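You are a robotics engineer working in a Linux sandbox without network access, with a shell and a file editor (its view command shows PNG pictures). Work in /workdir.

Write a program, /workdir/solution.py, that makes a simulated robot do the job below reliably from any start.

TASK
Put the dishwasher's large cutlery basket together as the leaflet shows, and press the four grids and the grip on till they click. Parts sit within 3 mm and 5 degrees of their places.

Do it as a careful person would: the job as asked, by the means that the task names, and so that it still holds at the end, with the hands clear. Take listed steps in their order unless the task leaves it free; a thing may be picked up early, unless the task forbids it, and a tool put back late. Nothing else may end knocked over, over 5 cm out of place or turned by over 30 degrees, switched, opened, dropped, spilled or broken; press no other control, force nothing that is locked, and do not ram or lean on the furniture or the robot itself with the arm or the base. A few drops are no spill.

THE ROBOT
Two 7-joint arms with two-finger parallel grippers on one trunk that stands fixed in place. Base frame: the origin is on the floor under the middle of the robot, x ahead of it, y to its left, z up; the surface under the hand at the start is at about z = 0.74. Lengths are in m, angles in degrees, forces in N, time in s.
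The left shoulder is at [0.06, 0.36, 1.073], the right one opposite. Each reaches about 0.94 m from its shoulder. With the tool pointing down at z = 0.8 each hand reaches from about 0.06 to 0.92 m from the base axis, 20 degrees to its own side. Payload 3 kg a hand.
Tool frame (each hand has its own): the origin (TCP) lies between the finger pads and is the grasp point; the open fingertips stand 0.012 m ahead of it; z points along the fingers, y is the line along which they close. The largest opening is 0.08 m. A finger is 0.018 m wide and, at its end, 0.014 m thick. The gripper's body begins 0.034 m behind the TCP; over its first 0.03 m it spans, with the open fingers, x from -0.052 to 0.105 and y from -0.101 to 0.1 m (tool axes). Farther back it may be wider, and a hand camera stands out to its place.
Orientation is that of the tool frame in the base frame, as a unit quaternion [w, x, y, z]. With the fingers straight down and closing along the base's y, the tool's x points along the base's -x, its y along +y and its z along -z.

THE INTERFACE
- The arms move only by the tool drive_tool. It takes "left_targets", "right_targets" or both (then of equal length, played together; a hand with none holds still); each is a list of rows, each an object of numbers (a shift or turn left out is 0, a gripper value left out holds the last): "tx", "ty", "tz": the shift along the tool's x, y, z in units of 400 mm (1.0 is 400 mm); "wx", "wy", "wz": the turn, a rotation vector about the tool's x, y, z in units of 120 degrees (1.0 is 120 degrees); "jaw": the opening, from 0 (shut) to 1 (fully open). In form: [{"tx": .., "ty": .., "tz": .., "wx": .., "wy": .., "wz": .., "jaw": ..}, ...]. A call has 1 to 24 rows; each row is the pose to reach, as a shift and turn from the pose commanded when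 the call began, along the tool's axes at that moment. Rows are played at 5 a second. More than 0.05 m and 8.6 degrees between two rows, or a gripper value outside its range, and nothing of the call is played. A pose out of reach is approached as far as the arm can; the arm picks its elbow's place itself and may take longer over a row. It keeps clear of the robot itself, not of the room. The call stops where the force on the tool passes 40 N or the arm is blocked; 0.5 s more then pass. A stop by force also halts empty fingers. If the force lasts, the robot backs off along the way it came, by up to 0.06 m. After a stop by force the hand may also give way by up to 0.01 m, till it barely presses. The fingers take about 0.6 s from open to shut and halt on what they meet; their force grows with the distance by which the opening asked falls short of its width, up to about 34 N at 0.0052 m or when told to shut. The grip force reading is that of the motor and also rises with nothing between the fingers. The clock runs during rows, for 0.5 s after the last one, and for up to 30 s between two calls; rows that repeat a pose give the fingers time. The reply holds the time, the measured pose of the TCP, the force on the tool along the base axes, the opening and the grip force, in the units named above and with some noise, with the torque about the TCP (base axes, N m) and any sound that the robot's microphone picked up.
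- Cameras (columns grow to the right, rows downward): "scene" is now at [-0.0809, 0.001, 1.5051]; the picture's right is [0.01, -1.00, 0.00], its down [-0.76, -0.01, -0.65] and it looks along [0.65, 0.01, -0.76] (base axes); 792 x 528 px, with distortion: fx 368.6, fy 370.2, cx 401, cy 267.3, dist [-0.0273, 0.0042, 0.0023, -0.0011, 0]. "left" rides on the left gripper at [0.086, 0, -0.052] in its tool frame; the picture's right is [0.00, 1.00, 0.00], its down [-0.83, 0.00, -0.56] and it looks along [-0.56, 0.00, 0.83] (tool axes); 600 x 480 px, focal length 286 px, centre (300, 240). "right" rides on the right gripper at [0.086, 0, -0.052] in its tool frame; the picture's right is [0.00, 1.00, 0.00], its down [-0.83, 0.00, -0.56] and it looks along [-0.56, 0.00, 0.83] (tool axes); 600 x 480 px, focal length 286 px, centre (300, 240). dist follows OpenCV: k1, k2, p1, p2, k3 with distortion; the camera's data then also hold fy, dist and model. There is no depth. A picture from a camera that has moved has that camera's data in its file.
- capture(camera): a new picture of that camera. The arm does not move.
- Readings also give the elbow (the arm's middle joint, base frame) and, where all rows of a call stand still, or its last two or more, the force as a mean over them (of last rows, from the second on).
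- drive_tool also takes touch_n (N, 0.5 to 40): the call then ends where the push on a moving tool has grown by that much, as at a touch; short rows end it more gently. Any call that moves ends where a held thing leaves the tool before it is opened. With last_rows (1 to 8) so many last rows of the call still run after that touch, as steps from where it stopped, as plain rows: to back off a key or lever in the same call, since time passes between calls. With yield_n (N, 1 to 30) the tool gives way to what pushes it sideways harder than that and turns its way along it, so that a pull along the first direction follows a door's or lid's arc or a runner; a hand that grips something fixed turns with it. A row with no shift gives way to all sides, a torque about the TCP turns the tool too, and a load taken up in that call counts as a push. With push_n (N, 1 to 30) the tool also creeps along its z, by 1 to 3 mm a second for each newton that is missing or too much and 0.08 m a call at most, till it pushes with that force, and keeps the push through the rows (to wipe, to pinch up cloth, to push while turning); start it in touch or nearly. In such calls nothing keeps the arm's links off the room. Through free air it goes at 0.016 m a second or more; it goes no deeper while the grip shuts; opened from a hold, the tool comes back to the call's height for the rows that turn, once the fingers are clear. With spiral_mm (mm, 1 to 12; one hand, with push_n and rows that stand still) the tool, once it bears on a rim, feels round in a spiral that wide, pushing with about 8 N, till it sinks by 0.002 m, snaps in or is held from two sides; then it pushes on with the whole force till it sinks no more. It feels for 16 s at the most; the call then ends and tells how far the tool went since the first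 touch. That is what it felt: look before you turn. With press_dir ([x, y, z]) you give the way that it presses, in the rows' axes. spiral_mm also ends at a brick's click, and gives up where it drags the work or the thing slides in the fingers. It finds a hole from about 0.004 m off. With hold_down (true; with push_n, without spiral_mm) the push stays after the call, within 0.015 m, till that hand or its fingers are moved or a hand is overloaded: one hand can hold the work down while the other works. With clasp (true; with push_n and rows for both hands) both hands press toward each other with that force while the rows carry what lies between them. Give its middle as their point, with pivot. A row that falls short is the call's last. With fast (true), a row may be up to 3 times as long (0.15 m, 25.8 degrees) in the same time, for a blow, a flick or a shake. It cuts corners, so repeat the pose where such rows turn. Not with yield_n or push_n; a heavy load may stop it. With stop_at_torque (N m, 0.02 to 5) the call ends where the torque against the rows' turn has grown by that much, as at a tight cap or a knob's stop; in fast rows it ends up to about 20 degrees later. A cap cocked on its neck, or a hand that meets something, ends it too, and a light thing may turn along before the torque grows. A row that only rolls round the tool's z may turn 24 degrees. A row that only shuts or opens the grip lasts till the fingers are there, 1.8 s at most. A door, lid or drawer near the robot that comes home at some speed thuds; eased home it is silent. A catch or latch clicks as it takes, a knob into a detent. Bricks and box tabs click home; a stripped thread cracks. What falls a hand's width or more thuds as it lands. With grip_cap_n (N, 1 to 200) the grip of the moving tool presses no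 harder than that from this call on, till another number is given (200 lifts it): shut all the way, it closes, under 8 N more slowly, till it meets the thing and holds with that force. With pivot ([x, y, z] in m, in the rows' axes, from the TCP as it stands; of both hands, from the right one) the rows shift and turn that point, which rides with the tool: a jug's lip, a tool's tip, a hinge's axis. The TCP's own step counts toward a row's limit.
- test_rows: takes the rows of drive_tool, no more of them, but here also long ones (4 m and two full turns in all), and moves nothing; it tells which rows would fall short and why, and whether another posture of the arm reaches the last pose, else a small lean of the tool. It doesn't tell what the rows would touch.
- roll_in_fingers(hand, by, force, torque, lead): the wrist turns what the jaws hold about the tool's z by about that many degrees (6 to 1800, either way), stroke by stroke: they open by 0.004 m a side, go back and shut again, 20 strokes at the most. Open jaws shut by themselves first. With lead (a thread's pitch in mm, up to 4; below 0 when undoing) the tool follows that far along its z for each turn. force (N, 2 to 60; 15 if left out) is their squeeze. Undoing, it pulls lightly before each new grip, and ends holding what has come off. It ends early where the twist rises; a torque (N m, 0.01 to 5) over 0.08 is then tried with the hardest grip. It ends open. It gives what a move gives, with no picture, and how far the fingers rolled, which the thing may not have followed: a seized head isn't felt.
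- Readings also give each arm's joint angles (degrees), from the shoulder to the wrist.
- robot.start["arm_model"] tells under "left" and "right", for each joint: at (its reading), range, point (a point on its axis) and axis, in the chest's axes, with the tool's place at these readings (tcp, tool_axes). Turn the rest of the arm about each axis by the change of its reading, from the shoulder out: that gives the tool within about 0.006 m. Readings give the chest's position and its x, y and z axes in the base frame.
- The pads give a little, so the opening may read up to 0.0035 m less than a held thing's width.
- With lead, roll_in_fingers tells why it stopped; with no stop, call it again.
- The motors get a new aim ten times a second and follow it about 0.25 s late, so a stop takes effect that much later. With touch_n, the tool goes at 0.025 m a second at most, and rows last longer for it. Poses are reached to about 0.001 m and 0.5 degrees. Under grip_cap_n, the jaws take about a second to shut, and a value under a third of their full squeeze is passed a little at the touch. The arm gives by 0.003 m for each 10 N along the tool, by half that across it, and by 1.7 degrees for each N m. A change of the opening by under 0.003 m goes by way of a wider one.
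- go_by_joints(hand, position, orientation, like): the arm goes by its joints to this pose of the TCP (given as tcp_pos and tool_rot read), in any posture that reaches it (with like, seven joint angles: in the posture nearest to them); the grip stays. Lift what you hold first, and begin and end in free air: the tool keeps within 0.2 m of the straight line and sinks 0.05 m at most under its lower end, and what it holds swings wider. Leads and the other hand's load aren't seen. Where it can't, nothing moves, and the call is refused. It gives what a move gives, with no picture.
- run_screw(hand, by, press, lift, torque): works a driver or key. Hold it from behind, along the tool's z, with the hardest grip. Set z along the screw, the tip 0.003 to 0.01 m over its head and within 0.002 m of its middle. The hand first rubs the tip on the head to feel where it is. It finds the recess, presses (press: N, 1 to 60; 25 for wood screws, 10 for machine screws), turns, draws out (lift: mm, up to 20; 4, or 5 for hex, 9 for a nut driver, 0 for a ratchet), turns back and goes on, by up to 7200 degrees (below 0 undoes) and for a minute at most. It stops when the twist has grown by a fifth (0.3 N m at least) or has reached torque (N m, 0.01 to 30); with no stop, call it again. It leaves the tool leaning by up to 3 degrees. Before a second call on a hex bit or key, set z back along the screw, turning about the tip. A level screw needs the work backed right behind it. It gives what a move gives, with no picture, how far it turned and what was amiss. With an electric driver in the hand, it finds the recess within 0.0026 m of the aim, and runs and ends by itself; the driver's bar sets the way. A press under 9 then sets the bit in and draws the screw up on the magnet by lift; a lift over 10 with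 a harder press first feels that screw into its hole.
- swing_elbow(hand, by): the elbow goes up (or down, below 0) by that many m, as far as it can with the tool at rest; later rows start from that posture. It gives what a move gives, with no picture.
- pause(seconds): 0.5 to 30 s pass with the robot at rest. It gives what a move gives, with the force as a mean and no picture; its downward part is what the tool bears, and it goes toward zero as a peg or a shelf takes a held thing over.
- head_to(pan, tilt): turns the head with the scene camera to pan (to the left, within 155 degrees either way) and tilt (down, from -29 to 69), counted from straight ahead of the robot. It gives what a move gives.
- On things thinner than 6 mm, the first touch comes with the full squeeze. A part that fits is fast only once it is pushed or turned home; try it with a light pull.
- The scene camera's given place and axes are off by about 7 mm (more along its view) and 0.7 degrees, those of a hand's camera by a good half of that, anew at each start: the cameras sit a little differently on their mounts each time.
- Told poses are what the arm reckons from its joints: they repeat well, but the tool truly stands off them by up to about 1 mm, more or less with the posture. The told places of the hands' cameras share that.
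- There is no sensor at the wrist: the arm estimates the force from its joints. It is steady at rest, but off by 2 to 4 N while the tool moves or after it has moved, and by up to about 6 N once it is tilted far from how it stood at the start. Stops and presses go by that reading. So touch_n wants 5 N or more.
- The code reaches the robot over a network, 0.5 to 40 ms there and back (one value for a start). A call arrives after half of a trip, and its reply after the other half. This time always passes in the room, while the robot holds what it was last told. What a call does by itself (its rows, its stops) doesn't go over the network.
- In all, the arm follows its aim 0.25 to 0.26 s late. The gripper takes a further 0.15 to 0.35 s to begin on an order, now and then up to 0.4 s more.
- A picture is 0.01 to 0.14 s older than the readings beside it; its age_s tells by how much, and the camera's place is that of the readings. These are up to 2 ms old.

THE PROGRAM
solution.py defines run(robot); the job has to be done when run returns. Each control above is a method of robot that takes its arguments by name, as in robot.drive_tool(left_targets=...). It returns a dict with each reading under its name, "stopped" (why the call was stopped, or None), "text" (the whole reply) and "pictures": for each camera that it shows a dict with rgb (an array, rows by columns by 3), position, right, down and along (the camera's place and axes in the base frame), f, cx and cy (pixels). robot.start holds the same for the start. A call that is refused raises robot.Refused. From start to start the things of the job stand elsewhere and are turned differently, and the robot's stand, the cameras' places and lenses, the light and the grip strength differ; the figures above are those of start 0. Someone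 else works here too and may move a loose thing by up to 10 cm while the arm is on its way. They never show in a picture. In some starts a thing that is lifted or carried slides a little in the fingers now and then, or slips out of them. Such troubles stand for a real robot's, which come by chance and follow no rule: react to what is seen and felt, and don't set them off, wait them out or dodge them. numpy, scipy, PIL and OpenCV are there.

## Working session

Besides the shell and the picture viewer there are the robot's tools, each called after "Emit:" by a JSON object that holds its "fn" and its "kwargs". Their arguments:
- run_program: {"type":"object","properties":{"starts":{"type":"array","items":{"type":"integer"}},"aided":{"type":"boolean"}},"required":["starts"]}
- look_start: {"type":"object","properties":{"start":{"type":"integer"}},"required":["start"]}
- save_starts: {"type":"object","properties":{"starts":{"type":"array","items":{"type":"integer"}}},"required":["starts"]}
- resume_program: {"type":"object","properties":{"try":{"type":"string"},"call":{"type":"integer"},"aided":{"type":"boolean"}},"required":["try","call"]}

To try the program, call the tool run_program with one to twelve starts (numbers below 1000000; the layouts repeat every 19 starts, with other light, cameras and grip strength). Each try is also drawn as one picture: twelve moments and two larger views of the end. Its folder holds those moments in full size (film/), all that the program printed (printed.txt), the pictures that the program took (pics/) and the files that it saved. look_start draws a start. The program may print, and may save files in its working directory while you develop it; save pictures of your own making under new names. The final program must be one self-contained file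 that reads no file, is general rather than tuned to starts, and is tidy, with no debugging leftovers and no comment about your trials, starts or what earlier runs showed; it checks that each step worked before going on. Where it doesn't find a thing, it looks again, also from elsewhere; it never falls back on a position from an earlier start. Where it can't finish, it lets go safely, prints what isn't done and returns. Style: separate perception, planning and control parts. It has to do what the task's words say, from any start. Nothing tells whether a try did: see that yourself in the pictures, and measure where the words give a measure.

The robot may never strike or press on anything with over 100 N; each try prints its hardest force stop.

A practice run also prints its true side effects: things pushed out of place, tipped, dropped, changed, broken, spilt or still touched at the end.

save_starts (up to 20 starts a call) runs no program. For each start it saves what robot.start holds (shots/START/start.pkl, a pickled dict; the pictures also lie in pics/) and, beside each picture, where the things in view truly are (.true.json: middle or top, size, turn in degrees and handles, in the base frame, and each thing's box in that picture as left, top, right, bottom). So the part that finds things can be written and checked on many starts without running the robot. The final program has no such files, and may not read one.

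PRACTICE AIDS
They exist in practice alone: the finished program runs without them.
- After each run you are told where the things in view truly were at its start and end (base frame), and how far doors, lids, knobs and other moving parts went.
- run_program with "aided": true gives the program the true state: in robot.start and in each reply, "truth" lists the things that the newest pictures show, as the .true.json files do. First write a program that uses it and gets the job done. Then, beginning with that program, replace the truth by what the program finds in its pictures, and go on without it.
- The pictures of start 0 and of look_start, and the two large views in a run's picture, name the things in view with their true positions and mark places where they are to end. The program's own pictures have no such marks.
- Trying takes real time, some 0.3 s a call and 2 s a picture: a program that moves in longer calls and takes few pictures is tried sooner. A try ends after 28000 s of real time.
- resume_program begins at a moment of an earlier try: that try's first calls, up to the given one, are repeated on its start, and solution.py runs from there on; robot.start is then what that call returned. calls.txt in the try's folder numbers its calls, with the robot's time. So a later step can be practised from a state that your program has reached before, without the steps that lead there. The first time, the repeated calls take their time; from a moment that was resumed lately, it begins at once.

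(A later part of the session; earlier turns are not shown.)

```bash
cd /workdir; cat dev/p2_vision.py; cat dev/tools.py dev/base.py dev/t_search.py
```

```text
# ======================================================================================
# Perception: fitting the models' edges to pictures
# ======================================================================================

TONES = {"orange": (1, -0.5, -0.5), "grey": (1, 0, -1), "dark": (0, -0.3, -0.7), "white": (0.6, 0.4, 0)}


class Estimate:
    """A pose that a fit may adjust, held by a prior."""

    def __init__(self, pose, sigma=None):
        self.pose = self.prior = pose
        self.sigma = sigma
        self.error = sigma      # standard deviations after a fit


class Body:
    """A shape that rides on an estimate. If that has no sigma, it only hides what lies behind it."""

    def __init__(self, shape, estimate, offset=np.eye(4)):
        self.shape, self.estimate, self.offset = shape, estimate, offset
        self.support = 0.0      # share of its visible edge points that the pictures bear out
        self.count = 0          # their number

    @property
    def pose(self):
        return self.estimate.pose @ self.offset


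class Picture:
    """A camera picture with its told pose, the camera's mounting error and the arm's own."""

    def __init__(self, data, mount, blinds=()):
        self.rgb = data["rgb"]
        self.focal = np.array([data["f"], data.get("fy", data["f"])])
        self.centre = np.array([data["cx"], data["cy"]]) - 0.5
        self.dist = np.asarray(data.get("dist", np.zeros(5)), float)
        self.told = shift(*data["position"])
        axes = np.c_[data["right"], data["down"], data["along"]]
        self.told[:3, :3] = Rotation.from_matrix(axes).as_matrix()
        self.mount = mount
        self.sway = Estimate(np.eye(4))
        self.blinds = list(blinds)
        self._layers = {}

    @property
    def pose(self):
        return self.told @ self.sway.pose @ self.mount.pose

    def project(self, points):
        """Pixels of points in the base frame, and whether they lie in the picture."""
        local = apply(inverse(self.pose), points)
        depth = np.maximum(local[:, 2:], 1e-4)
        flat = local[:, :2] / depth
        if self.dist.any():
            k1, k2, p1, p2, _ = self.dist
            x, y = flat.T
            r2 = np.minimum(x * x + y * y, 3.0)
            gain = 1 + k1 * r2 + k2 * r2 * r2
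            flat = np.c_[x * gain + 2 * p1 * x * y + p2 * (r2 + 2 * x * x),
                         y * gain + p1 * (r2 + 2 * y * y) + 2 * p2 * x * y]
        pixels = flat * self.focal + self.centre
        limit = np.array(self.rgb.shape[1::-1]) - 5
        return pixels, (local[:, 2] > 0.01) & np.all((pixels > 4) & (pixels < limit), axis=1)

    def layer(self, tone, blur=0.6):
        """The picture as one channel in which a part of that tone is brighter than its background."""
        if (tone, blur) not in self._layers:
            mixed = self.rgb.astype(np.float32) @ np.float32(TONES[tone])
            self._layers[tone, blur] = cv2.GaussianBlur(mixed, (0, 0), blur)
        return self._layers[tone, blur]


def sample(image, pixels, method=cv2.INTER_CUBIC):
    """Values of an image at an array of sub-pixel places."""
    pixels = pixels.astype(np.float32)
    return cv2.remap(image, pixels[..., 0], pixels[..., 1], method, borderMode=cv2.BORDER_REPLICATE)


def ray_hits(body, eye, points):
    """For the rays from the eye through the points: is the body met before them, and behind them?"""
    back = inverse(body.pose)
    origin = apply(back, eye).astype(np.float32)
    rays = (apply(back, points) - origin).astype(np.float32)
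    slopes = 1 / np.where(np.abs(rays) < 1e-9, np.float32(1e-9), rays)

    def spans(boxes, slopes):
        enter, leave = 0, np.inf
        for axis in range(3):
            low = slopes[:, axis, None] * (boxes[:, 0, axis] - origin[axis])
            high = slopes[:, axis, None] * (boxes[:, 1, axis] - origin[axis])
            enter, leave = np.maximum(enter, np.minimum(low, high)), np.minimum(leave, np.maximum(low, high))
        return enter, enter < leave

    before, behind = np.zeros((2, len(points)), bool)
    near = np.flatnonzero(spans(body.shape.bounds[None].astype(np.float32), slopes)[1])
    enter, hit = spans(body.shape.boxes.astype(np.float32), slopes[near])
    before[near] = np.any(hit & (enter < 1), axis=1)
    behind[near] = np.any(hit & (enter >= 1), axis=1)
    return before, behind


class Outline:
    """The edge points of a body that a picture can show."""

    def __init__(self, picture, body, others):
        self.picture, self.body = picture, body
        shape, eye = body.shape, picture.pose[:3, 3]
        sight = apply(inverse(body.pose), eye) - shape.points
        sight /= np.linalg.norm(sight, axis=1, keepdims=True)
        facing = np.einsum("nkj,nj->nk", shape.faces, sight)
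        rim = facing.min(axis=1) <= 0
        pixels, inside = picture.project(apply(body.pose, shape.points))
        lengthwise = np.abs(np.sum(shape.tangents * sight, axis=1)) > 0.97
        index = np.flatnonzero(inside & (facing.max(axis=1) > 0) & ~lengthwise & (rim | shape.creases))
        probes = apply(body.pose, shape.points[index] + 0.1 * MM * shape.faces[index].sum(axis=1))
        hidden, backed = ray_hits(body, eye, probes)
        for other in itertools.chain(others, picture.blinds):
            if other is not body:
                before, behind = ray_hits(other, eye, probes)
                hidden |= before
                backed |= behind & (other.shape.tone == shape.tone)
        keep = ~hidden & (shape.creases[index] | ~backed)
        signed = (rim[index] & ~backed) | (shape.creases[index] & (shape.tone == "orange"))
        self.index, self.free = index[keep], signed[keep]
        self.locate()
        self.room = self._room()

    def locate(self):
        """Project the points, with the normals that lead out of the body in the picture."""
        shape, pose = self.body.shape, self.body.pose
        points = shape.points[self.index]
        self.pixels = self.picture.project(apply(pose, points))[0]
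        along = self.picture.project(apply(pose, points + MM * shape.tangents[self.index]))[0] - self.pixels
        out = self.picture.project(apply(pose, points + MM * shape.outward[self.index]))[0] - self.pixels
        normals = np.c_[along[:, 1], -along[:, 0]] / np.linalg.norm(along, axis=1, keepdims=True)
        self.normals = normals * np.where(np.sum(normals * out, axis=1) < 0, -1, 1)[:, None]

    def _room(self):
        """How far one may look from each point without meeting a like edge; 0 where edges merge."""
        room = np.where(self.free, np.inf, 2.0)
        if len(room):
            i, j = cKDTree(self.pixels).query_pairs(12, output_type="ndarray").T
            i, j = np.r_[i, j], np.r_[j, i]
            gap = np.abs(np.sum((self.pixels[j] - self.pixels[i]) * self.normals[i], axis=1))
            alike = np.sum(self.normals[i] * self.normals[j], axis=1)
            rival = (gap > 0.5) & (alike > 0.9) & self.free[j] & self.free[i]
            np.minimum.at(room, i[rival], np.maximum(0.6 * gap[rival], 2.0))
            merged = (gap > 0.3) & (gap < 2.0) & (np.abs(alike) > 0.97) & (self.free[j] | ~self.free[i])
            room[i[merged]] = 0
        return room

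    def match(self, reach):
        """Look along each normal for the edge. Sets where it was found and how much it counts."""
        self.locate()
        self.found, self.weights = self.pixels, np.zeros(len(self.index))
        if not len(self.index):
            return
        steps = np.arange(-reach - 1.0, reach + 1.01, 0.5)
        places = self.pixels[:, None] + steps[None, :, None] * self.normals[:, None]
        tone, shade = (sample(self.picture.layer(name), places) for name in (self.body.shape.tone, "white"))
        slope = np.where(self.free[:, None], tone[:, :-2] - tone[:, 2:], np.abs(shade[:, :-2] - shade[:, 2:]))
        left, middle, right = slope[:, :-2], slope[:, 1:-1], slope[:, 2:]
        peaks = (middle >= left) & (middle > right) & (middle > 0)
        merit = np.where(peaks, middle * np.exp(-0.5 * (steps[2:-2] / (0.7 * reach)) ** 2), 0)
        rows, best = np.arange(len(merit)), merit.argmax(axis=1)
        left, middle, right = left[rows, best], middle[rows, best], right[rows, best]
        fine = 0.25 * (left - right) / np.minimum(left - 2 * middle + right, -1e-6)
        self.found = self.pixels + (steps[2:-2][best] + np.clip(fine, -0.5, 0.5))[:, None] * self.normals
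        usable = (merit[rows, best] > 0) & (self.room >= reach)
        self.weights = np.where(usable, np.clip((middle - 1.0) / 5.0, 0, 1), 0)

    def misses(self):
        """Distances in pixels from the projected edges out to the found ones."""
        points = apply(self.body.pose, self.body.shape.points[self.index])
        return np.sum((self.found - self.picture.project(points)[0]) * self.normals, axis=1)

    def slopes(self):
        """How the projected edges move with the body, the camera's mount and the arm's sway."""
        picture, points = self.picture, apply(self.body.offset, self.body.shape.points[self.index])
        to_camera = inverse(picture.pose) @ self.body.estimate.pose
        local = apply(to_camera, points)
        gain = self.normals * picture.focal / local[:, 2:]
        pull = np.c_[gain, -np.sum(gain * local[:, :2], axis=1) / local[:, 2]]
        on_body, on_arm = pull @ to_camera[:3, :3], pull @ picture.mount.pose[:3, :3].T
        return [(self.body.estimate, np.c_[on_body, np.cross(points, on_body)]),
                (picture.mount, -np.c_[pull, np.cross(local, pull)]),
                (picture.sway, -np.c_[on_arm, np.cross(apply(picture.mount.pose, local), on_arm)])]


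EDGE_NOISE = 0.6    # pixels; more than the true scatter, as neighbouring points err alike


def fit(pictures, bodies, reaches=(6, 4, 3, 2, 1.5)):
    """Adjust every estimate that has a sigma until the bodies' edges meet those in the pictures."""
    fitted = [body for body in bodies if body.estimate.sigma is not None]
    free = [body.estimate for body in fitted] + [e for picture in pictures for e in (picture.sway, picture.mount)]
    slots = {}
    for estimate in free:
        if estimate.sigma is not None and estimate not in slots:
            slots[estimate] = np.arange(6) + 6 * len(slots)
    size = 6 * len(slots) + len(pictures) * len(fitted)
    swell = np.zeros(size - 6 * len(slots))     # the blur makes bright things look larger
    for stage, reach in enumerate(reaches):
        if stage in (0, len(reaches) - 2):
            outlines = [Outline(picture, body, bodies) for picture in pictures for body in fitted]
        for outline in outlines:
            outline.match(reach)
        for _ in range(3):
            normal, push = np.zeros((size, size)), np.zeros(size)
            for number, outline in enumerate(outlines):
                miss = outline.misses() - swell[number] * outline.free
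                weights = outline.weights / (1 + (miss / (0.25 * reach)) ** 2) ** 2 / EDGE_NOISE ** 2
                parts = [(slots[owner], slope) for owner, slope in outline.slopes() if owner in slots]
                parts.append(([6 * len(slots) + number], outline.free[:, None]))
                columns, slope = np.concatenate([p[0] for p in parts]), np.hstack([p[1] for p in parts])
                normal[np.ix_(columns, columns)] += slope.T @ (slope * weights[:, None])
                push[columns] += slope.T @ (miss * weights)
            sigma = np.concatenate([estimate.sigma for estimate in slots] + [np.full(len(swell), 0.3)])
            strain = np.concatenate([to_vector(inverse(e.prior) @ e.pose) for e in slots] + [swell])
            normal += np.diag(sigma ** -2.0)
            step = np.linalg.solve(normal, push - strain / sigma ** 2)
            for estimate, columns in slots.items():
                estimate.pose = estimate.pose @ from_vector(step[columns])
            swell += step[6 * len(slots):]
    errors = np.sqrt(np.diag(np.linalg.inv(normal)))
    for outline, amount in zip(outlines, swell):
        outline.left_over = outline.misses() - amount * outline.free
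        outline.good = (np.abs(outline.left_over) < 0.6) & (outline.weights > 0.2)
    for body in fitted:
        good = np.concatenate([outline.good[outline.room > 0] for outline in outlines if outline.body is body])
        body.count, body.support = int(good.sum()), good.sum() / max(len(good), 1)
    for estimate, columns in slots.items():
        estimate.error = errors[columns]
    return outlines


# --------------------------------------------------------------------------------------
# Searching: trying a shape at many places and turns on a level
# --------------------------------------------------------------------------------------

CONTRAST = {"orange": 40.0, "grey": 12.0, "dark": 20.0, "white": 35.0}


def scan(picture, shape, pose, radius, step, yaws, others=()):
    """Score shifts and turns of a pose by the contrast across the shape's outline.

    Returns the best score and pose for each turn.
    """
    ticks = np.arange(-radius, radius + step / 2, step)
    shifts = np.array([(x, y, 0) for x in ticks for y in ticks])
    to_camera = inverse(picture.pose)
    width = 0.7 * step * picture.focal[0] / np.linalg.norm(pose[:3, 3] - picture.pose[:3, 3])
    layer = picture.layer(shape.tone, max(0.6, round(0.6 * width * 2) / 2))
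    moves = (shifts @ to_camera[:3, :3].T).astype(np.float32)
    results = []
    for yaw in yaws:
        turned = shift(*pose[:3, 3]) @ turn("z", yaw) @ shift(*-pose[:3, 3]) @ pose
        outline = Outline(picture, Body(shape, Estimate(turned)), others)
        chosen = np.flatnonzero(outline.free & (outline.room > 0))
        chosen = chosen[::1 + len(chosen) // 250]
        if len(chosen) < 12:
            continue
        local = apply(to_camera @ turned, shape.points[outline.index[chosen]]).astype(np.float32) + moves[:, None]
        pixels = local[..., :2] / np.maximum(local[..., 2:], 0.01) * np.float32(picture.focal) + picture.centre
        across = outline.normals[chosen] * max(width, 1.0)
        contrast = sample(layer, pixels - across, cv2.INTER_LINEAR) - sample(layer, pixels + across, cv2.INTER_LINEAR)
        inside = np.all((pixels > 0) & (pixels < picture.rgb.shape[1::-1]), axis=2)
        scores = np.sum(np.tanh(contrast / CONTRAST[shape.tone]) * inside, axis=1) / (len(chosen) + 10)
        results.append((scores.max(), shift(*shifts[scores.argmax()]) @ turned))
    return results


def best_of(results, default=None):
    return max(results, key=lambda result: result[0], default=(0.0, default))


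def pin_down(picture, kind, pose, sigma, others=(), radius=6 * MM, swing=4.0):
    """Find a thing exactly, from a pose that is within about a radius and a swing of it."""
    yaws = np.linspace(-swing, swing, 7)
    pose = best_of(scan(picture, kind.shape, pose, radius, radius / 6, yaws, others), pose)[1]
    body = Body(kind.shape, Estimate(pose, sigma))
    fit([picture], [body, *others])
    return body


def search(picture, kind, rest, centres, yaws=np.arange(0, 180, 5), radius=0.05, count=6):
    """The likeliest poses of a thing that rests like `rest` within a radius of any of the centres."""
    results = []
    for x, y in centres:
        if picture.project([[x, y, rest[2, 3]]])[1][0]:
            results += scan(picture, kind.hull, shift(x, y) @ rest, radius, 5 * MM, yaws)
    chosen = []
    for score, pose in sorted(results, key=lambda result: -result[0]):
        distinct = all(np.linalg.norm((pose - other)[:3, 3]) > 0.02 for other in chosen)
        if score > 0.15 and len(chosen) < count and distinct:
            chosen.append(pose)
    return chosen


def orange_spots(picture):
    """Middles of the orange patches in a picture, taken to lie on the table."""
    colour = cv2.GaussianBlur(picture.rgb.astype(np.float32), (0, 0), 0.8)
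    redness = colour @ np.float32((1, -1, 0)) / (colour.sum(axis=2) + 30)
    mask = cv2.morphologyEx((redness > 0.17).astype(np.uint8), cv2.MORPH_CLOSE, np.ones((5, 5)))
    _, _, stats, middles = cv2.connectedComponentsWithStats(mask)
    spots = []
    for area, middle in zip(stats[1:, cv2.CC_STAT_AREA], middles[1:]):
        ray = picture.pose[:3, :3] @ np.r_[(middle - picture.centre) / picture.focal, 1]
        depth = (TABLE + 0.012 - picture.pose[2, 3]) / min(ray[2], -0.01)
        if area * (depth / picture.focal[0]) ** 2 > 2e-4 and depth < 1.2:
            spots.append((picture.pose[:3, 3] + depth * ray)[:2])
    return spots

import pickle,glob,sys,os,time
_d=os.path.dirname(os.path.abspath(__file__))
for _f in sorted(glob.glob(_d+'/p[0-9]_*.py')): exec(compile(open(_f).read(),_f,'exec'))
np.set_printoptions(precision=2,suppress=True,linewidth=170)
def load(f): return pickle.load(open(f,'rb'))
def vec(T): return to_vector(T)/spread(1,1)
def overlay(outlines,pic,sc=3,gam=0.6,crop=True,pad=15):
    im=(255*(pic.rgb[...,::-1]/255.)**gam).astype(np.uint8)
    im=cv2.resize(im,None,fx=sc,fy=sc,interpolation=cv2.INTER_CUBIC); allp=[]
    for o in outlines:
        if o.picture is not pic: continue
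        o.locate(); m=o.left_over if hasattr(o,'left_over') else np.zeros(len(o.index)); w=getattr(o,'weights',np.ones(len(m)))
        for p,mm,ww in zip(o.pixels[o.room>0],m[o.room>0],w[o.room>0]):
            c=(0,255,0) if abs(mm)<0.6 and ww>0.2 else ((0,0,255) if ww>0.2 else (255,128,0))
            q=((p+0.5)*sc-0.5)*16
            cv2.circle(im,(int(q[0]),int(q[1])),16,c,-1,cv2.LINE_AA,4)
        allp.append(o.pixels)
    if crop and allp and len(np.concatenate(allp)):
        a=np.concatenate(allp); lo=np.maximum((a.min(0)-pad)*sc,0).astype(int); hi=((a.max(0)+pad)*sc).astype(int)
        im=im[lo[1]:hi[1],lo[0]:hi[0]]
    return np.ascontiguousarray(im[::-1,::-1])
def tile(ims,cols,out=None):
    rows=[]
    for i in range(0,len(ims),cols):
        r=ims[i:i+cols]; h=max(a.shape[0] for a in r)
        rows.append(np.hstack([np.pad(a,((0,h-a.shape[0]),(0,4),(0,0))) for a in r]))
    w=max(a.shape[1] for a in rows)
    m=np.vstack([np.pad(a,((0,4),(0,w-a.shape[1]),(0,0))) for a in rows])
    if out: cv2.imwrite('/workdir/pics/'+out+'.png',m)
    return m
def rect(pic,T,u,v,w,ur,vr,ppm=8,gam=0.6,tick=10):
    """rectify onto the plane: axis u horizontally, v vertically (up), third coordinate w (mm)"""
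    U=np.arange(ur[0],ur[1],1/ppm);V=np.arange(vr[1],vr[0],-1/ppm)
    P=np.full((len(V),len(U),3),float(w));P[...,u]=U[None];P[...,v]=V[:,None]
    px=pic.project(apply(T,P.reshape(-1,3)*MM))[0].reshape(len(V),len(U),2)
    raw=sample(pic.rgb.astype(np.float32),px).clip(0,255)
    im=np.ascontiguousarray((255*(raw[...,::-1]/255.)**gam).astype(np.uint8))
    for a in range(int(np.ceil(ur[0])),int(ur[1])+1):
        x=int(round((a-ur[0])*ppm)); cv2.line(im,(x,0),(x,12 if a%5==0 else 5),(0,255,255),1)
        if a%tick==0: cv2.putText(im,str(a),(x-8,24),0,0.4,(0,255,255),1)
    for a in range(int(np.ceil(vr[0])),int(vr[1])+1):
        y=int(round((vr[1]-a)*ppm)); cv2.line(im,(0,y),(12 if a%5==0 else 5,y),(0,255,255),1)
        if a%tick==0: cv2.putText(im,str(a),(14,y+4),0,0.4,(0,255,255),1)
    return im
def edges_along(pic,T,a,b,avg,n=9,thr=3,tone='white'):
    """edges met on the segment a..b (mm), averaged over +-avg"""
    a,b,avg=map(lambda q:np.array(q,float),(a,b,avg)); L=np.linalg.norm(b-a); s=np.arange(0,L,0.05)
    P=a+s[None,:,None]*(b-a)/L+np.linspace(-1,1,n)[:,None,None]*avg
    px=pic.project(apply(T,P.reshape(-1,3)*MM))[0].reshape(n,len(s),2)
    from scipy.ndimage import gaussian_filter1d
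    from scipy.signal import find_peaks
    pr=sample(pic.layer(tone),px).mean(0)[:,None]; g=gaussian_filter1d(pr,4,axis=0,order=1)*20
    m=np.sqrt((g**2).mean(1)); k=int(np.argmax(abs(b-a)))
    return ' '.join('%.2f%s'%(a[k]+s[i]*(b-a)[k]/L,'+' if g[i].sum()>0 else '-') for i in find_peaks(m,height=thr,prominence=thr/2)[0])

def tune(make,par,steps,pics,bodies,others=(),rounds=2):
    def loss(par):
        S=make(**par); bs=[Body(S,b.pose,b.sigma) for b in bodies]
        outs=fit(pics,bs+list(others),(2,1.5))
        r=np.concatenate([o.left_over[o.weights>0.2] for o in outs])
        return np.mean(r**2/(r**2+0.3**2)),bs
    best,bs=loss(par); print('start',round(best,4))
    for r in range(rounds):
        for k in steps:
            for sg in (1,-1):
                while True:
                    q=dict(par); q[k]=round(q[k]+sg*steps[k],3); l,b2=loss(q)
                    if l<best-1e-4: best,par,bodies=l,q,b2
                    else: break
        print(round(best,4),par)
    return par
import numpy as np, cv2, pickle, time
from scipy.spatial.transform import Rotation as Rot

def quat_R(q): return Rot.from_quat([q[1],q[2],q[3],q[0]]).as_matrix()
def Rz(a): return Rot.from_euler('z',a,degrees=True).as_matrix()
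def Ry(a): return Rot.from_euler('y',a,degrees=True).as_matrix()
def Rx(a): return Rot.from_euler('x',a,degrees=True).as_matrix()
DOWN=np.diag([-1.,1,-1])
CAMP=np.array([0.086,0,-0.052]); CAMA=np.array([-0.5618,0,0.8272])
class Bot:
    def __init__(s,robot):
        s.r=robot; s.last=robot.start; s.n=0; s.truth=robot.start.get('truth')
    def upd(s,r):
        if 'left_tcp_pos' in r: s.last=r
        if r.get('truth'): s.truth=r['truth']
        return r
    def pose(s,h): return np.array(s.last[h+'_tcp_pos']),quat_R(s.last[h+'_tool_rot'])
    def go(s,h,p,R=None,jaw=None,step=0.04,ang=8,hold=0,**kw):
        p0,R0=s.pose(h)
        if R is None: R=R0
        d=R0.T@(np.array(p)-p0); w=Rot.from_matrix(R0.T@R).as_rotvec(degrees=True)
        n=max(1,int(np.ceil(max(np.linalg.norm(d)/step,np.linalg.norm(w)/ang))))
        if n>24-hold:
            f=(24-hold)/n*0.99
            s.go(h,p0+R0@d*f,R0@Rot.from_rotvec(w*f,degrees=True).as_matrix(),jaw,step,ang,**kw)
            return s.go(h,p,R,jaw,step,ang,hold,**kw)
        rows=[]
        for i in list(range(1,n+1))+[n]*hold:
            f=i/n
            row=dict(zip(('tx','ty','tz','wx','wy','wz'),map(float,np.r_[d*f/0.4,w*f/120])))
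            if jaw is not None: row['jaw']=jaw
            rows.append(row)
        r=s.upd(s.r.drive_tool(**{h+'_targets':rows},**kw))
        p1,R1=s.pose(h)
        print(h,'t',r['time'],'err',np.round((p1-p)*1000,1),round(np.degrees(Rot.from_matrix(R1.T@R).magnitude()),2),'F',r[h+'_contact_force'],'gap',r[h+'_finger_gap'],r['stopped'])
        extra=[l for l in r['text'].split('\n') if not l.startswith(('left_','right_','time','chest','head pan')) and 'joints allow' not in l]
        if extra: print('   ',extra)
        return r
    def look(s,h,target,dist,yaw=0,pitch=0,name=None):
        R=Rz(yaw)@Ry(-pitch)@DOWN
        p=np.array(target)-R@CAMA*dist-R@CAMP
        s.go(h,p,R)
        return s.snap(h,name)
    def snap(s,cam,name=None):
        r=s.upd(s.r.capture(camera=cam))
        pic=r['pictures'][cam]
        if name:
            pickle.dump(dict(pic=pic,truth=s.truth,last={k:v for k,v in s.last.items() if k!='pictures'}),open(name+'.pkl','wb'))
        return pic
from tools import *
import json
def truth(i):
    out={}
    for c in ('scene','left','right'):
        for o in json.load(open(f'../shots/{i}/pics/000_{c}.true.json'))['things']:
            if 'yaw' in o: out[(o['name'],tuple(o['centre']))]=o
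    return list(out.values())
def tpose(o): return shift(o['centre'][0],o['centre'][1],o['centre'][2]-o['size'][2]/2)@turn('z',o['yaw'])
def pic(s,h):
    d=s['pictures'][h]; p=Picture(d,Estimate(np.eye(4))); p.blinds=[Body(fingers(0.08),Estimate(p.told@inverse(CAMERA)))]; return p
def cells(x0,x1,y0,y1): return [(x,y) for x in np.arange(x0,x1+.01,.1) for y in np.arange(y0,y1+.01,.1)]
if __name__=='__main__':
  for i in map(int,sys.argv[1:]):
    s=load(f'../shots/{i}/start.pkl'); T=truth(i)
    for kind,name,h,z,cs,n in [(BASKET,'large','left',.74,cells(.4,.8,-.1,.3),3),(WALL,'handle wall','left',.744,cells(.45,.75,.25,.55),3),(DIVIDER,'small','left',.744,cells(.55,.85,.2,.6),6),(GRID,'spoon','right',.742,None,8),(GRIP,'handle grip','right',.742,None,5)]:
        p=pic(s,h); t=time.time()
        c=search(p,kind,shift(z=z),cs or orange_spots(p),count=n,radius=.05 if cs else .02); t1=time.time()-t; out=[]
        for q in c:
            b=pin_down(p,kind,q,spread([4,4,3],[1,1,3] if kind.shape.tone!='orange' else 5))
            e=min((np.linalg.norm((tpose(o)-b.pose)[:3,3]),abs((yaw_of(b.pose)-o['yaw']+90)%180-90)) for o in T if o['name'].startswith(name))
            out.append('%s%.2f/%d'%('*' if e[0]<.012 and e[1]<4 else '',b.support,b.count))
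        print(i,kind.name,'%.1fs %.1fs'%(t1,time.time()-t-t1),*out)
```

View /workdir/start0/pics/000_scene.png

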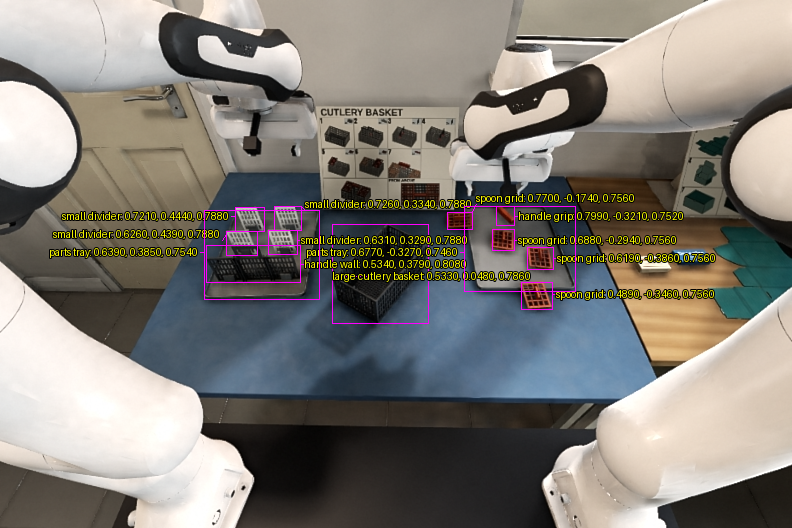

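```bash
cd /workdir; cat truths.txt | head -60; ls runs/004_start0 runs/005_start0 runs/006_start0; cat runs/005_start0/printed.txt | head -50; cat dev/e3.py
```

```text
--- 0
   large cutlery  [0.533, 0.048, 0.786] [0.224, 0.128, 0.092] -33.0 0 [0.74, 0.832] 
   handle wall    [0.534, 0.379, 0.808] [0.217, 0.014, 0.128] -87.0 0 [0.744, 0.872] 
   small divider  [0.626, 0.439, 0.788] [0.058, 0.003, 0.088] -87.0 0 [0.744, 0.832] 
   small divider  [0.631, 0.329, 0.788] [0.058, 0.003, 0.088] -87.0 0 [0.744, 0.832] 
   small divider  [0.721, 0.444, 0.788] [0.058, 0.003, 0.088] -87.0 0 [0.744, 0.832] 
   small divider  [0.726, 0.334, 0.788] [0.058, 0.003, 0.088] -87.0 0 [0.744, 0.832] 
   spoon grid     [0.77, -0.174, 0.756] [0.074, 0.061, 0.025] -93.0 6 [0.739, 0.773] 
   spoon grid     [0.688, -0.294, 0.756] [0.074, 0.061, 0.025] 169.0 0 [0.744, 0.769] 
   spoon grid     [0.619, -0.386, 0.756] [0.074, 0.061, 0.025] -7.0 0 [0.744, 0.769] 
   spoon grid     [0.489, -0.346, 0.756] [0.074, 0.061, 0.025] 5.0 6 [0.739, 0.773] 
   handle grip    [0.799, -0.321, 0.752] [0.072, 0.014, 0.016] 29.0 0 [0.744, 0.76] 
   parts tray     [0.677, -0.327, 0.746] [0.26, 0.33, 0.013] -89.0 0 [0.74, 0.753] 
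   parts tray     [0.639, 0.385, 0.754] [0.26, 0.33, 0.028] -87.0 0 [0.74, 0.768] 
--- 1
   large cutlery  [0.536, 0.075, 0.786] [0.224, 0.128, 0.092] 9.0 0 [0.74, 0.832] 
   handle wall    [0.527, 0.416, 0.808] [0.217, 0.014, 0.128] -97.0 0 [0.744, 0.872] 
   small divider  [0.628, 0.459, 0.788] [0.058, 0.003, 0.088] -97.0 0 [0.744, 0.832] 
   small divider  [0.615, 0.35, 0.788] [0.058, 0.003, 0.088] -97.0 0 [0.744, 0.832] 
   small divider  [0.722, 0.448, 0.788] [0.058, 0.003, 0.088] -97.0 0 [0.744, 0.832] 
   small divider  [0.709, 0.339, 0.788] [0.058, 0.003, 0.088] -97.0 0 [0.744, 0.832] 
   spoon grid     [0.752, -0.173, 0.755] [0.074, 0.061, 0.025] 60.0 5 [0.739, 0.772] 
   spoon grid     [0.612, -0.077, 0.752] [0.074, 0.061, 0.025] 98.0 0 [0.74, 0.765] 
   spoon grid     [0.775, -0.385, 0.757] [0.074, 0.061, 0.025] 119.0 2 [0.744, 0.771] 
   spoon grid     [0.454, -0.242, 0.755] [0.074, 0.061, 0.025] 135.0 5 [0.739, 0.772] 
   handle grip    [0.889, -0.24, 0.748] [0.072, 0.014, 0.016] -111.0 0 [0.74, 0.756] 
   parts tray     [0.653, -0.337, 0.746] [0.26, 0.33, 0.013] -93.0 0 [0.74, 0.753] 
   parts tray     [0.631, 0.404, 0.754] [0.26, 0.33, 0.028] -97.0 0 [0.74, 0.768] 
--- 2
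   large cutlery  [0.62, -0.025, 0.786] [0.224, 0.128, 0.092] -161.0 0 [0.74, 0.832] 
   handle wall    [0.522, 0.283, 0.808] [0.217, 0.014, 0.128] -85.0 0 [0.744, 0.872] 
   small divider  [0.612, 0.346, 0.788] [0.058, 0.003, 0.088] -85.0 0 [0.744, 0.832] 
   small divider  [0.622, 0.236, 0.788] [0.058, 0.003, 0.088] -85.0 0 [0.744, 0.832] 
   small divider  [0.707, 0.354, 0.788] [0.058, 0.003, 0.088] -85.0 0 [0.744, 0.832] 
   small divider  [0.716, 0.244, 0.788] [0.058, 0.003, 0.088] -85.0 0 [0.744, 0.832] 
   spoon grid     [0.533, -0.407, 0.758] [0.074, 0.061, 0.025] 85.0 3 [0.744, 0.772] 
   spoon grid     [0.845, -0.446, 0.758] [0.074, 0.061, 0.025] -56.0 10 [0.737, 0.778] 
   spoon grid     [0.476, -0.267, 0.752] [0.074, 0.061, 0.025] -132.0 0 [0.74, 0.765] 
   spoon grid     [0.606, -0.522, 0.756] [0.074, 0.061, 0.025] 42.0 0 [0.744, 0.769] 
   handle grip    [0.759, -0.55, 0.752] [0.072, 0.014, 0.016] -142.0 0 [0.744, 0.76] 
   parts tray     [0.627, 0.292, 0.754] [0.26, 0.33, 0.028] -85.0 0 [0.74, 0.768] 
   parts tray     [0.674, -0.461, 0.746] [0.26, 0.33, 0.013] -93.0 0 [0.74, 0.753] 
--- 3
   large cutlery  [0.622, 0.019, 0.786] [0.224, 0.128, 0.092] -36.0 0 [0.74, 0.832] 
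   handle wall    [0.593, 0.387, 0.808] [0.217, 0.014, 0.128] -91.0 0 [0.744, 0.872] 
   small divider  [0.689, 0.44, 0.788] [0.058, 0.003, 0.088] -91.0 0 [0.744, 0.832] 
   small divider  [0.687, 0.33, 0.788] [0.058, 0.003, 0.088] -91.0 0 [0.744, 0.832] 
   small divider  [0.784, 0.439, 0.788] [0.058, 0.003, 0.088] -91.0 0 [0.744, 0.832] 
   small divider  [0.782, 0.329, 0.788] [0.058, 0.003, 0.088] -91.0 0 [0.744, 0.832] 
   spoon grid     [0.547, -0.191, 0.755] [0.074, 0.061, 0.025] 58.0 6 [0.738, 0.772] 
   spoon grid     [0.663, -0.278, 0.757] [0.074, 0.061, 0.025] 133.0 2 [0.744, 0.771] 
   spoon grid     [0.718, -0.458, 0.757] [0.074, 0.061, 0.025] -163.0 2 [0.744, 0.771] 
   spoon grid     [0.593, -0.39, 0.756] [0.074, 0.061, 0.025] 135.0 0 [0.744, 0.769] 
   handle grip    [0.83, -0.349, 0.752] [0.072, 0.014, 0.016] -149.0 0 [0.744, 0.76] 
   parts tray     [0.707, -0.366, 0.746] [0.26, 0.33, 0.013] -95.0 0 [0.74, 0.753] 
   parts tray     [0.698, 0.385, 0.754] [0.26, 0.33, 0.028] -91.0 0 [0.74, 0.768] 
   cutlery basket [0.951, 0.006, 0.873] [0.42, 0.193, 0.265] -90.0 0 [0.74, 1.005] 
--- 4
   large cutlery  [0.679, -0.015, 0.786] [0.224, 0.128, 0.092] -85.0 0 [0.74, 0.832] 
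   handle wall    [0.528, 0.304, 0.808] [0.217, 0.014, 0.128] -88.0 0 [0.744, 0.872] 
runs/004_start0:
b_end.pkl
b_obl.pkl
b_side.pkl
b_top.pkl
b_top2.pkl
calls.txt
d_obl.pkl
d_obl2.pkl
d_side.pkl
d_top.pkl
film
film.png
g_end.pkl
g_obl.pkl
g_side.pkl
g_tilt.pkl
g_top.pkl
h_end.pkl
h_obl.pkl
h_side.pkl
pics
printed.txt
solution.py
w_end.pkl
w_front.pkl
w_obl.pkl
w_top.pkl

runs/005_start0:
calls.txt
film
film.png
pics
printed.txt
solution.py
w_held.pkl
w_held0.pkl
w_over.pkl
w_over_r.pkl
w_pre.pkl
w_pre0.pkl

runs/006_start0:
calls.txt
film
film.png
pics
printed.txt
solution.py
right t 2.3 err [0.4 0.  0. ] 0.2 F [-1.7, 0.9, -0.9] gap 0.0801 None
left t 5.1 err [-0.5 -0.1  0.3] 0.35 F [1.2, -0.5, 0.8] gap 0.0801 None
pause [ 0.1   0.01 -0.2 ] [ 0.25 -0.07  0.  ] [2.2, -1.4, -0.6]
pause [ 0.1   0.01 -0.2 ] [ 0.25 -0.07  0.  ] [2.2, -2.6, -0.1]
pause [ 0.1   0.01 -0.2 ] [ 0.25 -0.07  0.  ] [2.8, -2.5, -0.5]
pause [ 0.1   0.01 -0.2 ] [ 0.25 -0.07  0.  ] [2.4, -2.8, -0.6]
{'tx': 0.3} [ 0.1   0.01 -0.2 ] [ 0.25 -0.07  0.  ] [2.1, -2.8, -0.6]
{'tx': 0.3} [ 0.1   0.01 -0.2 ] [ 0.25 -0.07  0.  ] [2.6, -2.7, -0.8]
{'tx': 0.3} [ 0.1   0.01 -0.2 ] [ 0.25 -0.07  0.  ] [2.0, -2.2, -1.5]
{'tx': -0.3} [ 0.1   0.01 -0.2 ] [ 0.25 -0.07  0.  ] [2.0, -2.4, -2.1]
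{'tx': -0.3} [ 0.1   0.01 -0.2 ] [ 0.25 -0.07  0.  ] [2.5, -1.3, -2.0]
{'tx': -0.3} [ 0.1   0.01 -0.2 ] [ 0.25 -0.07  0.  ] [2.3, -1.3, -2.1]
{'ty': 0.3} [ 0.1   0.01 -0.2 ] [ 0.25 -0.07  0.  ] [1.9, -1.2, -2.6]
{'ty': 0.3} [ 0.14  1.11 -0.3 ] [ 0.25 -0.07  0.  ] [0.6, -1.0, -0.6]
{'ty': 0.3} [ 0.14  1.11 -0.2 ] [ 0.25 -0.07  0.  ] [0.5, -1.3, 1.2]
{'ty': -0.3} [ 0.14  1.11 -0.2 ] [ 0.25 -0.07  0.  ] [0.8, -0.9, 0.8]
{'ty': -0.3} [ 0.14  1.11 -0.2 ] [ 0.25 -0.07  0.  ] [0.2, -0.9, 0.8]
{'ty': -0.3} [ 0.29  0.12 -0.2 ] [ 0.25 -0.07  0.  ] [1.2, -0.8, 0.4]
{'wy': 0.2} [ 0.19  0.21 -0.3 ] [0.23 0.41 0.  ] [1.8, -0.7, 0.8]
{'wy': 0.2} [ 0.19  0.11 -0.3 ] [0.23 0.41 0.  ] [1.9, -0.5, 0.8]
{'wy': 0.2} [ 0.19  0.11 -0.3 ] [0.23 0.41 0.  ] [1.2, -0.8, 0.6]
{'wy': -0.2} [ 0.19  0.11 -0.3 ] [0.23 0.41 0.  ] [1.3, -0.8, 0.5]
{'wy': -0.2} [ 0.19  0.11 -0.3 ] [0.23 0.41 0.  ] [0.6, -0.9, 0.0]
{'wy': -0.2} [ 0.39  0.12 -0.3 ] [ 0.25 -0.07  0.  ] [1.7, -0.1, 0.6]
{'wx': 0.2} [ 0.29  0.12 -0.3 ] [ 0.25 -0.07  0.  ] [1.6, 0.3, 0.2]
{'wx': 0.2} [ 0.29  0.12 -0.3 ] [ 0.25 -0.07  0.  ] [1.8, 0.2, 0.6]
{'wx': 0.2} [ 0.28  0.42 -0.3 ] [ 0.73 -0.06  0.  ] [0.9, 0.3, -0.2]
{'wx': -0.2} [ 0.29  0.22 -0.3 ] [ 0.73 -0.06  0.  ] [1.5, 0.0, 0.0]
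{'wx': -0.2} [ 0.4   0.02 -0.2 ] [ 0.25 -0.07  0.  ] [1.9, -1.3, 1.0]
{'wx': -0.2} [ 0.29  0.12 -0.3 ] [ 0.25 -0.07  0.  ] [1.9, -1.6, 2.1]
{'tz': 10} [ 0.19  0.11 10.6 ] [ 0.25 -0.07  0.  ] [1.3, -1.1, 0.7]
{'tz': 10} [ 0.29  0.12 19.1 ] [ 0.08 -0.08  0.  ] [0.6, -0.4, 1.4]
{'tz': -10} [ 0.41 -0.18  9.9 ] [ 0.25 -0.07  0.  ] [1.9, -3.0, 1.1]
{'tz': -10} [ 0.32 -0.28  0.3 ] [ 0.25 -0.07  0.  ] [-0.1, -1.4, -0.5]
pause [ 0.32 -0.28  0.2 ] [ 0.25 -0.07  0.  ] [0.8, -3.1, 0.3]
{'stopped': None, 'text': 'left hand would fall short: row 2, 3 (row 2: joint 7 at its end (1 is at the shoulder); short by 0.09 m and 19.0 degrees; another posture of the arm reaches the last pose)', 'left hand would fall short': 'row 2, 3 (row 2: joint 7 at its end (1 is at the shoulder); short by 0.09 m and 19.0 degrees; another posture of the arm reaches the last pose)', 'truth': [{'name': 'large cutlery basket', 'centre': [0.533, 0.048, 0.786], 'size': [0.224, 0.128, 0.092], 'yaw': -33.0, 'tilt': 0, 'foot_top_z': [0.74, 0.832]}, {'name': 'handle wall', 'centre': [0.534, 0.379, 0.808], 'size': [0.217, 0.014, 0.128], 'yaw': -87.0, 'tilt': 0, 'foot_top_z': [0.744, 0.872]}, {'name': 'small divider', 'centre': [0.626, 0.439, 0.788], 'size': [0.058, 0.003, 0.088], 'yaw': -87.0, 'tilt': 0, 'foot_top_z': [0.744, 0.832]}, {'name': 'small divider', 'centre': [0.631, 0.329, 0.788], 'size': [0.058, 0.003, 0.088], 'yaw': -87.0, 'tilt': 0, 'foot_top_z': [0.744, 0.832]}, {'name': 'small divider', 'centre': [0.721, 0.444, 0.788], 'size': [0.058, 0.003, 0.088], 'yaw': -87.0, 'tilt': 0, 'foot_top_z': [0.744, 0.832]}, {'name': 'small divider', 'centre': [0.726, 0.334, 0.788], 'size': [0.058, 0.003, 0.088], 'yaw': -87.0, 'tilt': 0, 'foot_top_z': [0.744, 0.832]}, {'name': 'spoon grid', 'centre': [0.77, -0.174, 0.756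], 'size': [0.074, 0.061, 0.025], 'yaw': -93.0, 'tilt': 6, 'foot_top_z': [0.739, 0.773]}, {'name': 'spoon grid', 'centre': [0.688, -0.294, 0.756], 'size': [0.074, 0.061, 0.025], 'yaw': 169.0, 'tilt': 0, 'foot_top_z': [0.744, 0.769]}, {'name': 'spoon grid', 'centre': [0.619, -0.386, 0.756], 'size': [0.074, 0.061, 0.025], 'yaw': -7.0, 'tilt': 0, 'foot_top_z': [0.744, 0.769]}, {'name': 'spoon grid', 'centre': [0.489, -0.346, 0.756], 'size': [0.074, 0.061, 0.025], 'yaw': 5.0, 'tilt': 6, 'foot_top_z': [0.739, 0.773]}, {'name': 'handle grip', 'centre': [0.799, -0.321, 0.752], 'size': [0.072, 0.014, 0.016], 'yaw': 29.0, 'tilt': 0, 'foot_top_z': [0.744, 0.76]}, {'name': 'parts tray', 'centre': [0.639, 0.385, 0.754], 'size': [0.26, 0.33, 0.028], 'yaw': -87.0, 'tilt': 0, 'foot_top_z': [0.74, 0.768]}, {'name': 'parts tray', 'centre': [0.677, -0.327, 0.746], 'size': [0.26, 0.33, 0.013], 'yaw': -89.0, 'tilt': 0, 'foot_top_z': [0.74, 0.753]}], 'pictures': {}}
{'stopped': None, 'text': 'every row is in reach', 'every row is in reach': '', 'truth': [{'name': 'large cutlery basket', 'centre': [0.533, 0.048, 0.786], 'size': [0.224, 0.128, 0.092], 'yaw': -33.0, 'tilt': 0, 'foot_top_z': [0.74, 0.832]}, {'name': 'handle wall', 'centre': [0.534, 0.379, 0.808], 'size': [0.217, 0.014, 0.128], 'yaw': -87.0, 'tilt': 0, 'foot_top_z': [0.744, 0.872]}, {'name': 'small divider', 'centre': [0.626, 0.439, 0.788], 'size': [0.058, 0.003, 0.088], 'yaw': -87.0, 'tilt': 0, 'foot_top_z': [0.744, 0.832]}, {'name': 'small divider', 'centre': [0.631, 0.329, 0.788], 'size': [0.058, 0.003, 0.088], 'yaw': -87.0, 'tilt': 0, 'foot_top_z': [0.744, 0.832]}, {'name': 'small divider', 'centre': [0.721, 0.444, 0.788], 'size': [0.058, 0.003, 0.088], 'yaw': -87.0, 'tilt': 0, 'foot_top_z': [0.744, 0.832]}, {'name': 'small divider',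 'centre': [0.726, 0.334, 0.788], 'size': [0.058, 0.003, 0.088], 'yaw': -87.0, 'tilt': 0, 'foot_top_z': [0.744, 0.832]}, {'name': 'spoon grid', 'centre': [0.77, -0.174, 0.756], 'size': [0.074, 0.061, 0.025], 'yaw': -93.0, 'tilt': 6, 'foot_top_z': [0.739, 0.773]}, {'name': 'spoon grid', 'centre': [0.688, -0.294, 0.756], 'size': [0.074, 0.061, 0.025], 'yaw': 169.0, 'tilt': 0, 'foot_top_z': [0.744, 0.769]}, {'name': 'spoon grid', 'centre': [0.619, -0.386, 0.756], 'size': [0.074, 0.061, 0.025], 'yaw': -7.0, 'tilt': 0, 'foot_top_z': [0.744, 0.769]}, {'name': 'spoon grid', 'centre': [0.489, -0.346, 0.756], 'size': [0.074, 0.061, 0.025], 'yaw': 5.0, 'tilt': 6, 'foot_top_z': [0.739, 0.773]}, {'name': 'handle grip', 'centre': [0.799, -0.321, 0.752], 'size': [0.072, 0.014, 0.016], 'yaw': 29.0, 'tilt': 0, 'foot_top_z': [0.744, 0.76]}, {'name': 'parts tray', 'centre': [0.639, 0.385, 0.754], 'size': [0.26, 0.33, 0.028], 'yaw': -87.0, 'tilt': 0, 'foot_top_z': [0.74, 0.768]}, {'name': 'parts tray', 'centre': [0.677, -0.327, 0.746], 'size': [0.26, 0.33, 0.013], 'yaw': -89.0, 'tilt': 0, 'foot_top_z': [0.74, 0.753]}], 'pictures': {}}
left t 32.7 err [ 0.9 -0.6  0.2] 0.27 F [2.3, -1.0, 2.5] gap 0.0325 None
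left t 33.6 err [-0.1  0.3  0.2] 0.41 F [-0.3, -1.0, 0.0] gap 0.0325 None
left t 35.0 err [0.  0.2 0. ] 0.11 F [1.5, -0.7, 2.1] gap 0.0032 None
time: 35.0
left_tcp_pos: [0.534, 0.3792, 0.868]
left_tool_rot: [0.0, 0.688, 0.725, -0.001]
left_contact_force: [1.5, -0.7, 2.1]
left_mean force: [1.69, -0.61, 2.08]
left_ft_torque: [-0.04, 0.05, 0.07]
left_finger_gap: 0.0032
left_grasp_force: 34.0
left_joint angles: [-0.8, 8.9, -1.4, 142.5, 0.7, 28.7, -89.9]
left_elbow: [0.19, 0.3643, 1.373]
np.set_printoptions(precision=2,suppress=True,linewidth=170)
def run(robot):
    b=Bot(robot)
    b.go('right',[0.45,-0.35,1.05])
    tgt=np.array([0.534,0.379,0.93]); R=Rz(-87)@DOWN
    b.go('left',tgt,R)
    def rep(tag):
        p,Q=b.pose('left'); print(tag,R.T@(p-tgt)*1000,Rot.from_matrix(R.T@Q).as_rotvec(degrees=True),b.last['left_contact_force'])
    for i in range(4):
        b.upd(robot.pause(seconds=0.5)); rep('pause')
    def step(**k):
        row={a:(v/400 if a[0]=='t' else v/120) for a,v in k.items()}
        b.upd(robot.drive_tool(left_targets=[row])); rep(str(k))
    for k in [dict(tx=.3)]*3+[dict(tx=-.3)]*3+[dict(ty=.3)]*3+[dict(ty=-.3)]*3+[dict(wy=.2)]*3+[dict(wy=-.2)]*3+[dict(wx=.2)]*3+[dict(wx=-.2)]*3+[dict(tz=10),dict(tz=10),dict(tz=-10),dict(tz=-10)]: step(**k)
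    b.upd(robot.pause(seconds=1)); rep('pause')
    r=robot.test_rows(left_targets=[dict(tx=0.2),dict(tx=1.6,wz=1.0),dict(tx=0.1,wz=-1.4)]); print(r)
    r=robot.test_rows(left_targets=[dict(tx=0.2)]); print(r)
    b.go('left',tgt,R,jaw=0.4); b.snap('left','w_pre0')
    b.go('left',[0.534,0.379,0.868],R); b.snap('left','w_pre')
    r=b.go('left',[0.534,0.379,0.868],R,jaw=0.0,hold=3); print(r['text']); b.snap('left','w_held0')
    b.go('left',[0.534,0.379,0.98],R,hold=2); b.snap('left','w_held')
    R=Rz(-33)@DOWN
    b.go('left',[0.5323,0.0484,0.98],R)
    b.go('left',[0.5323,0.0484,0.962],R,hold=2); b.snap('left','w_over')
    b.look('right',[0.533,0.048,0.85],0.3,50,20); b.snap('right','w_over_r')
```

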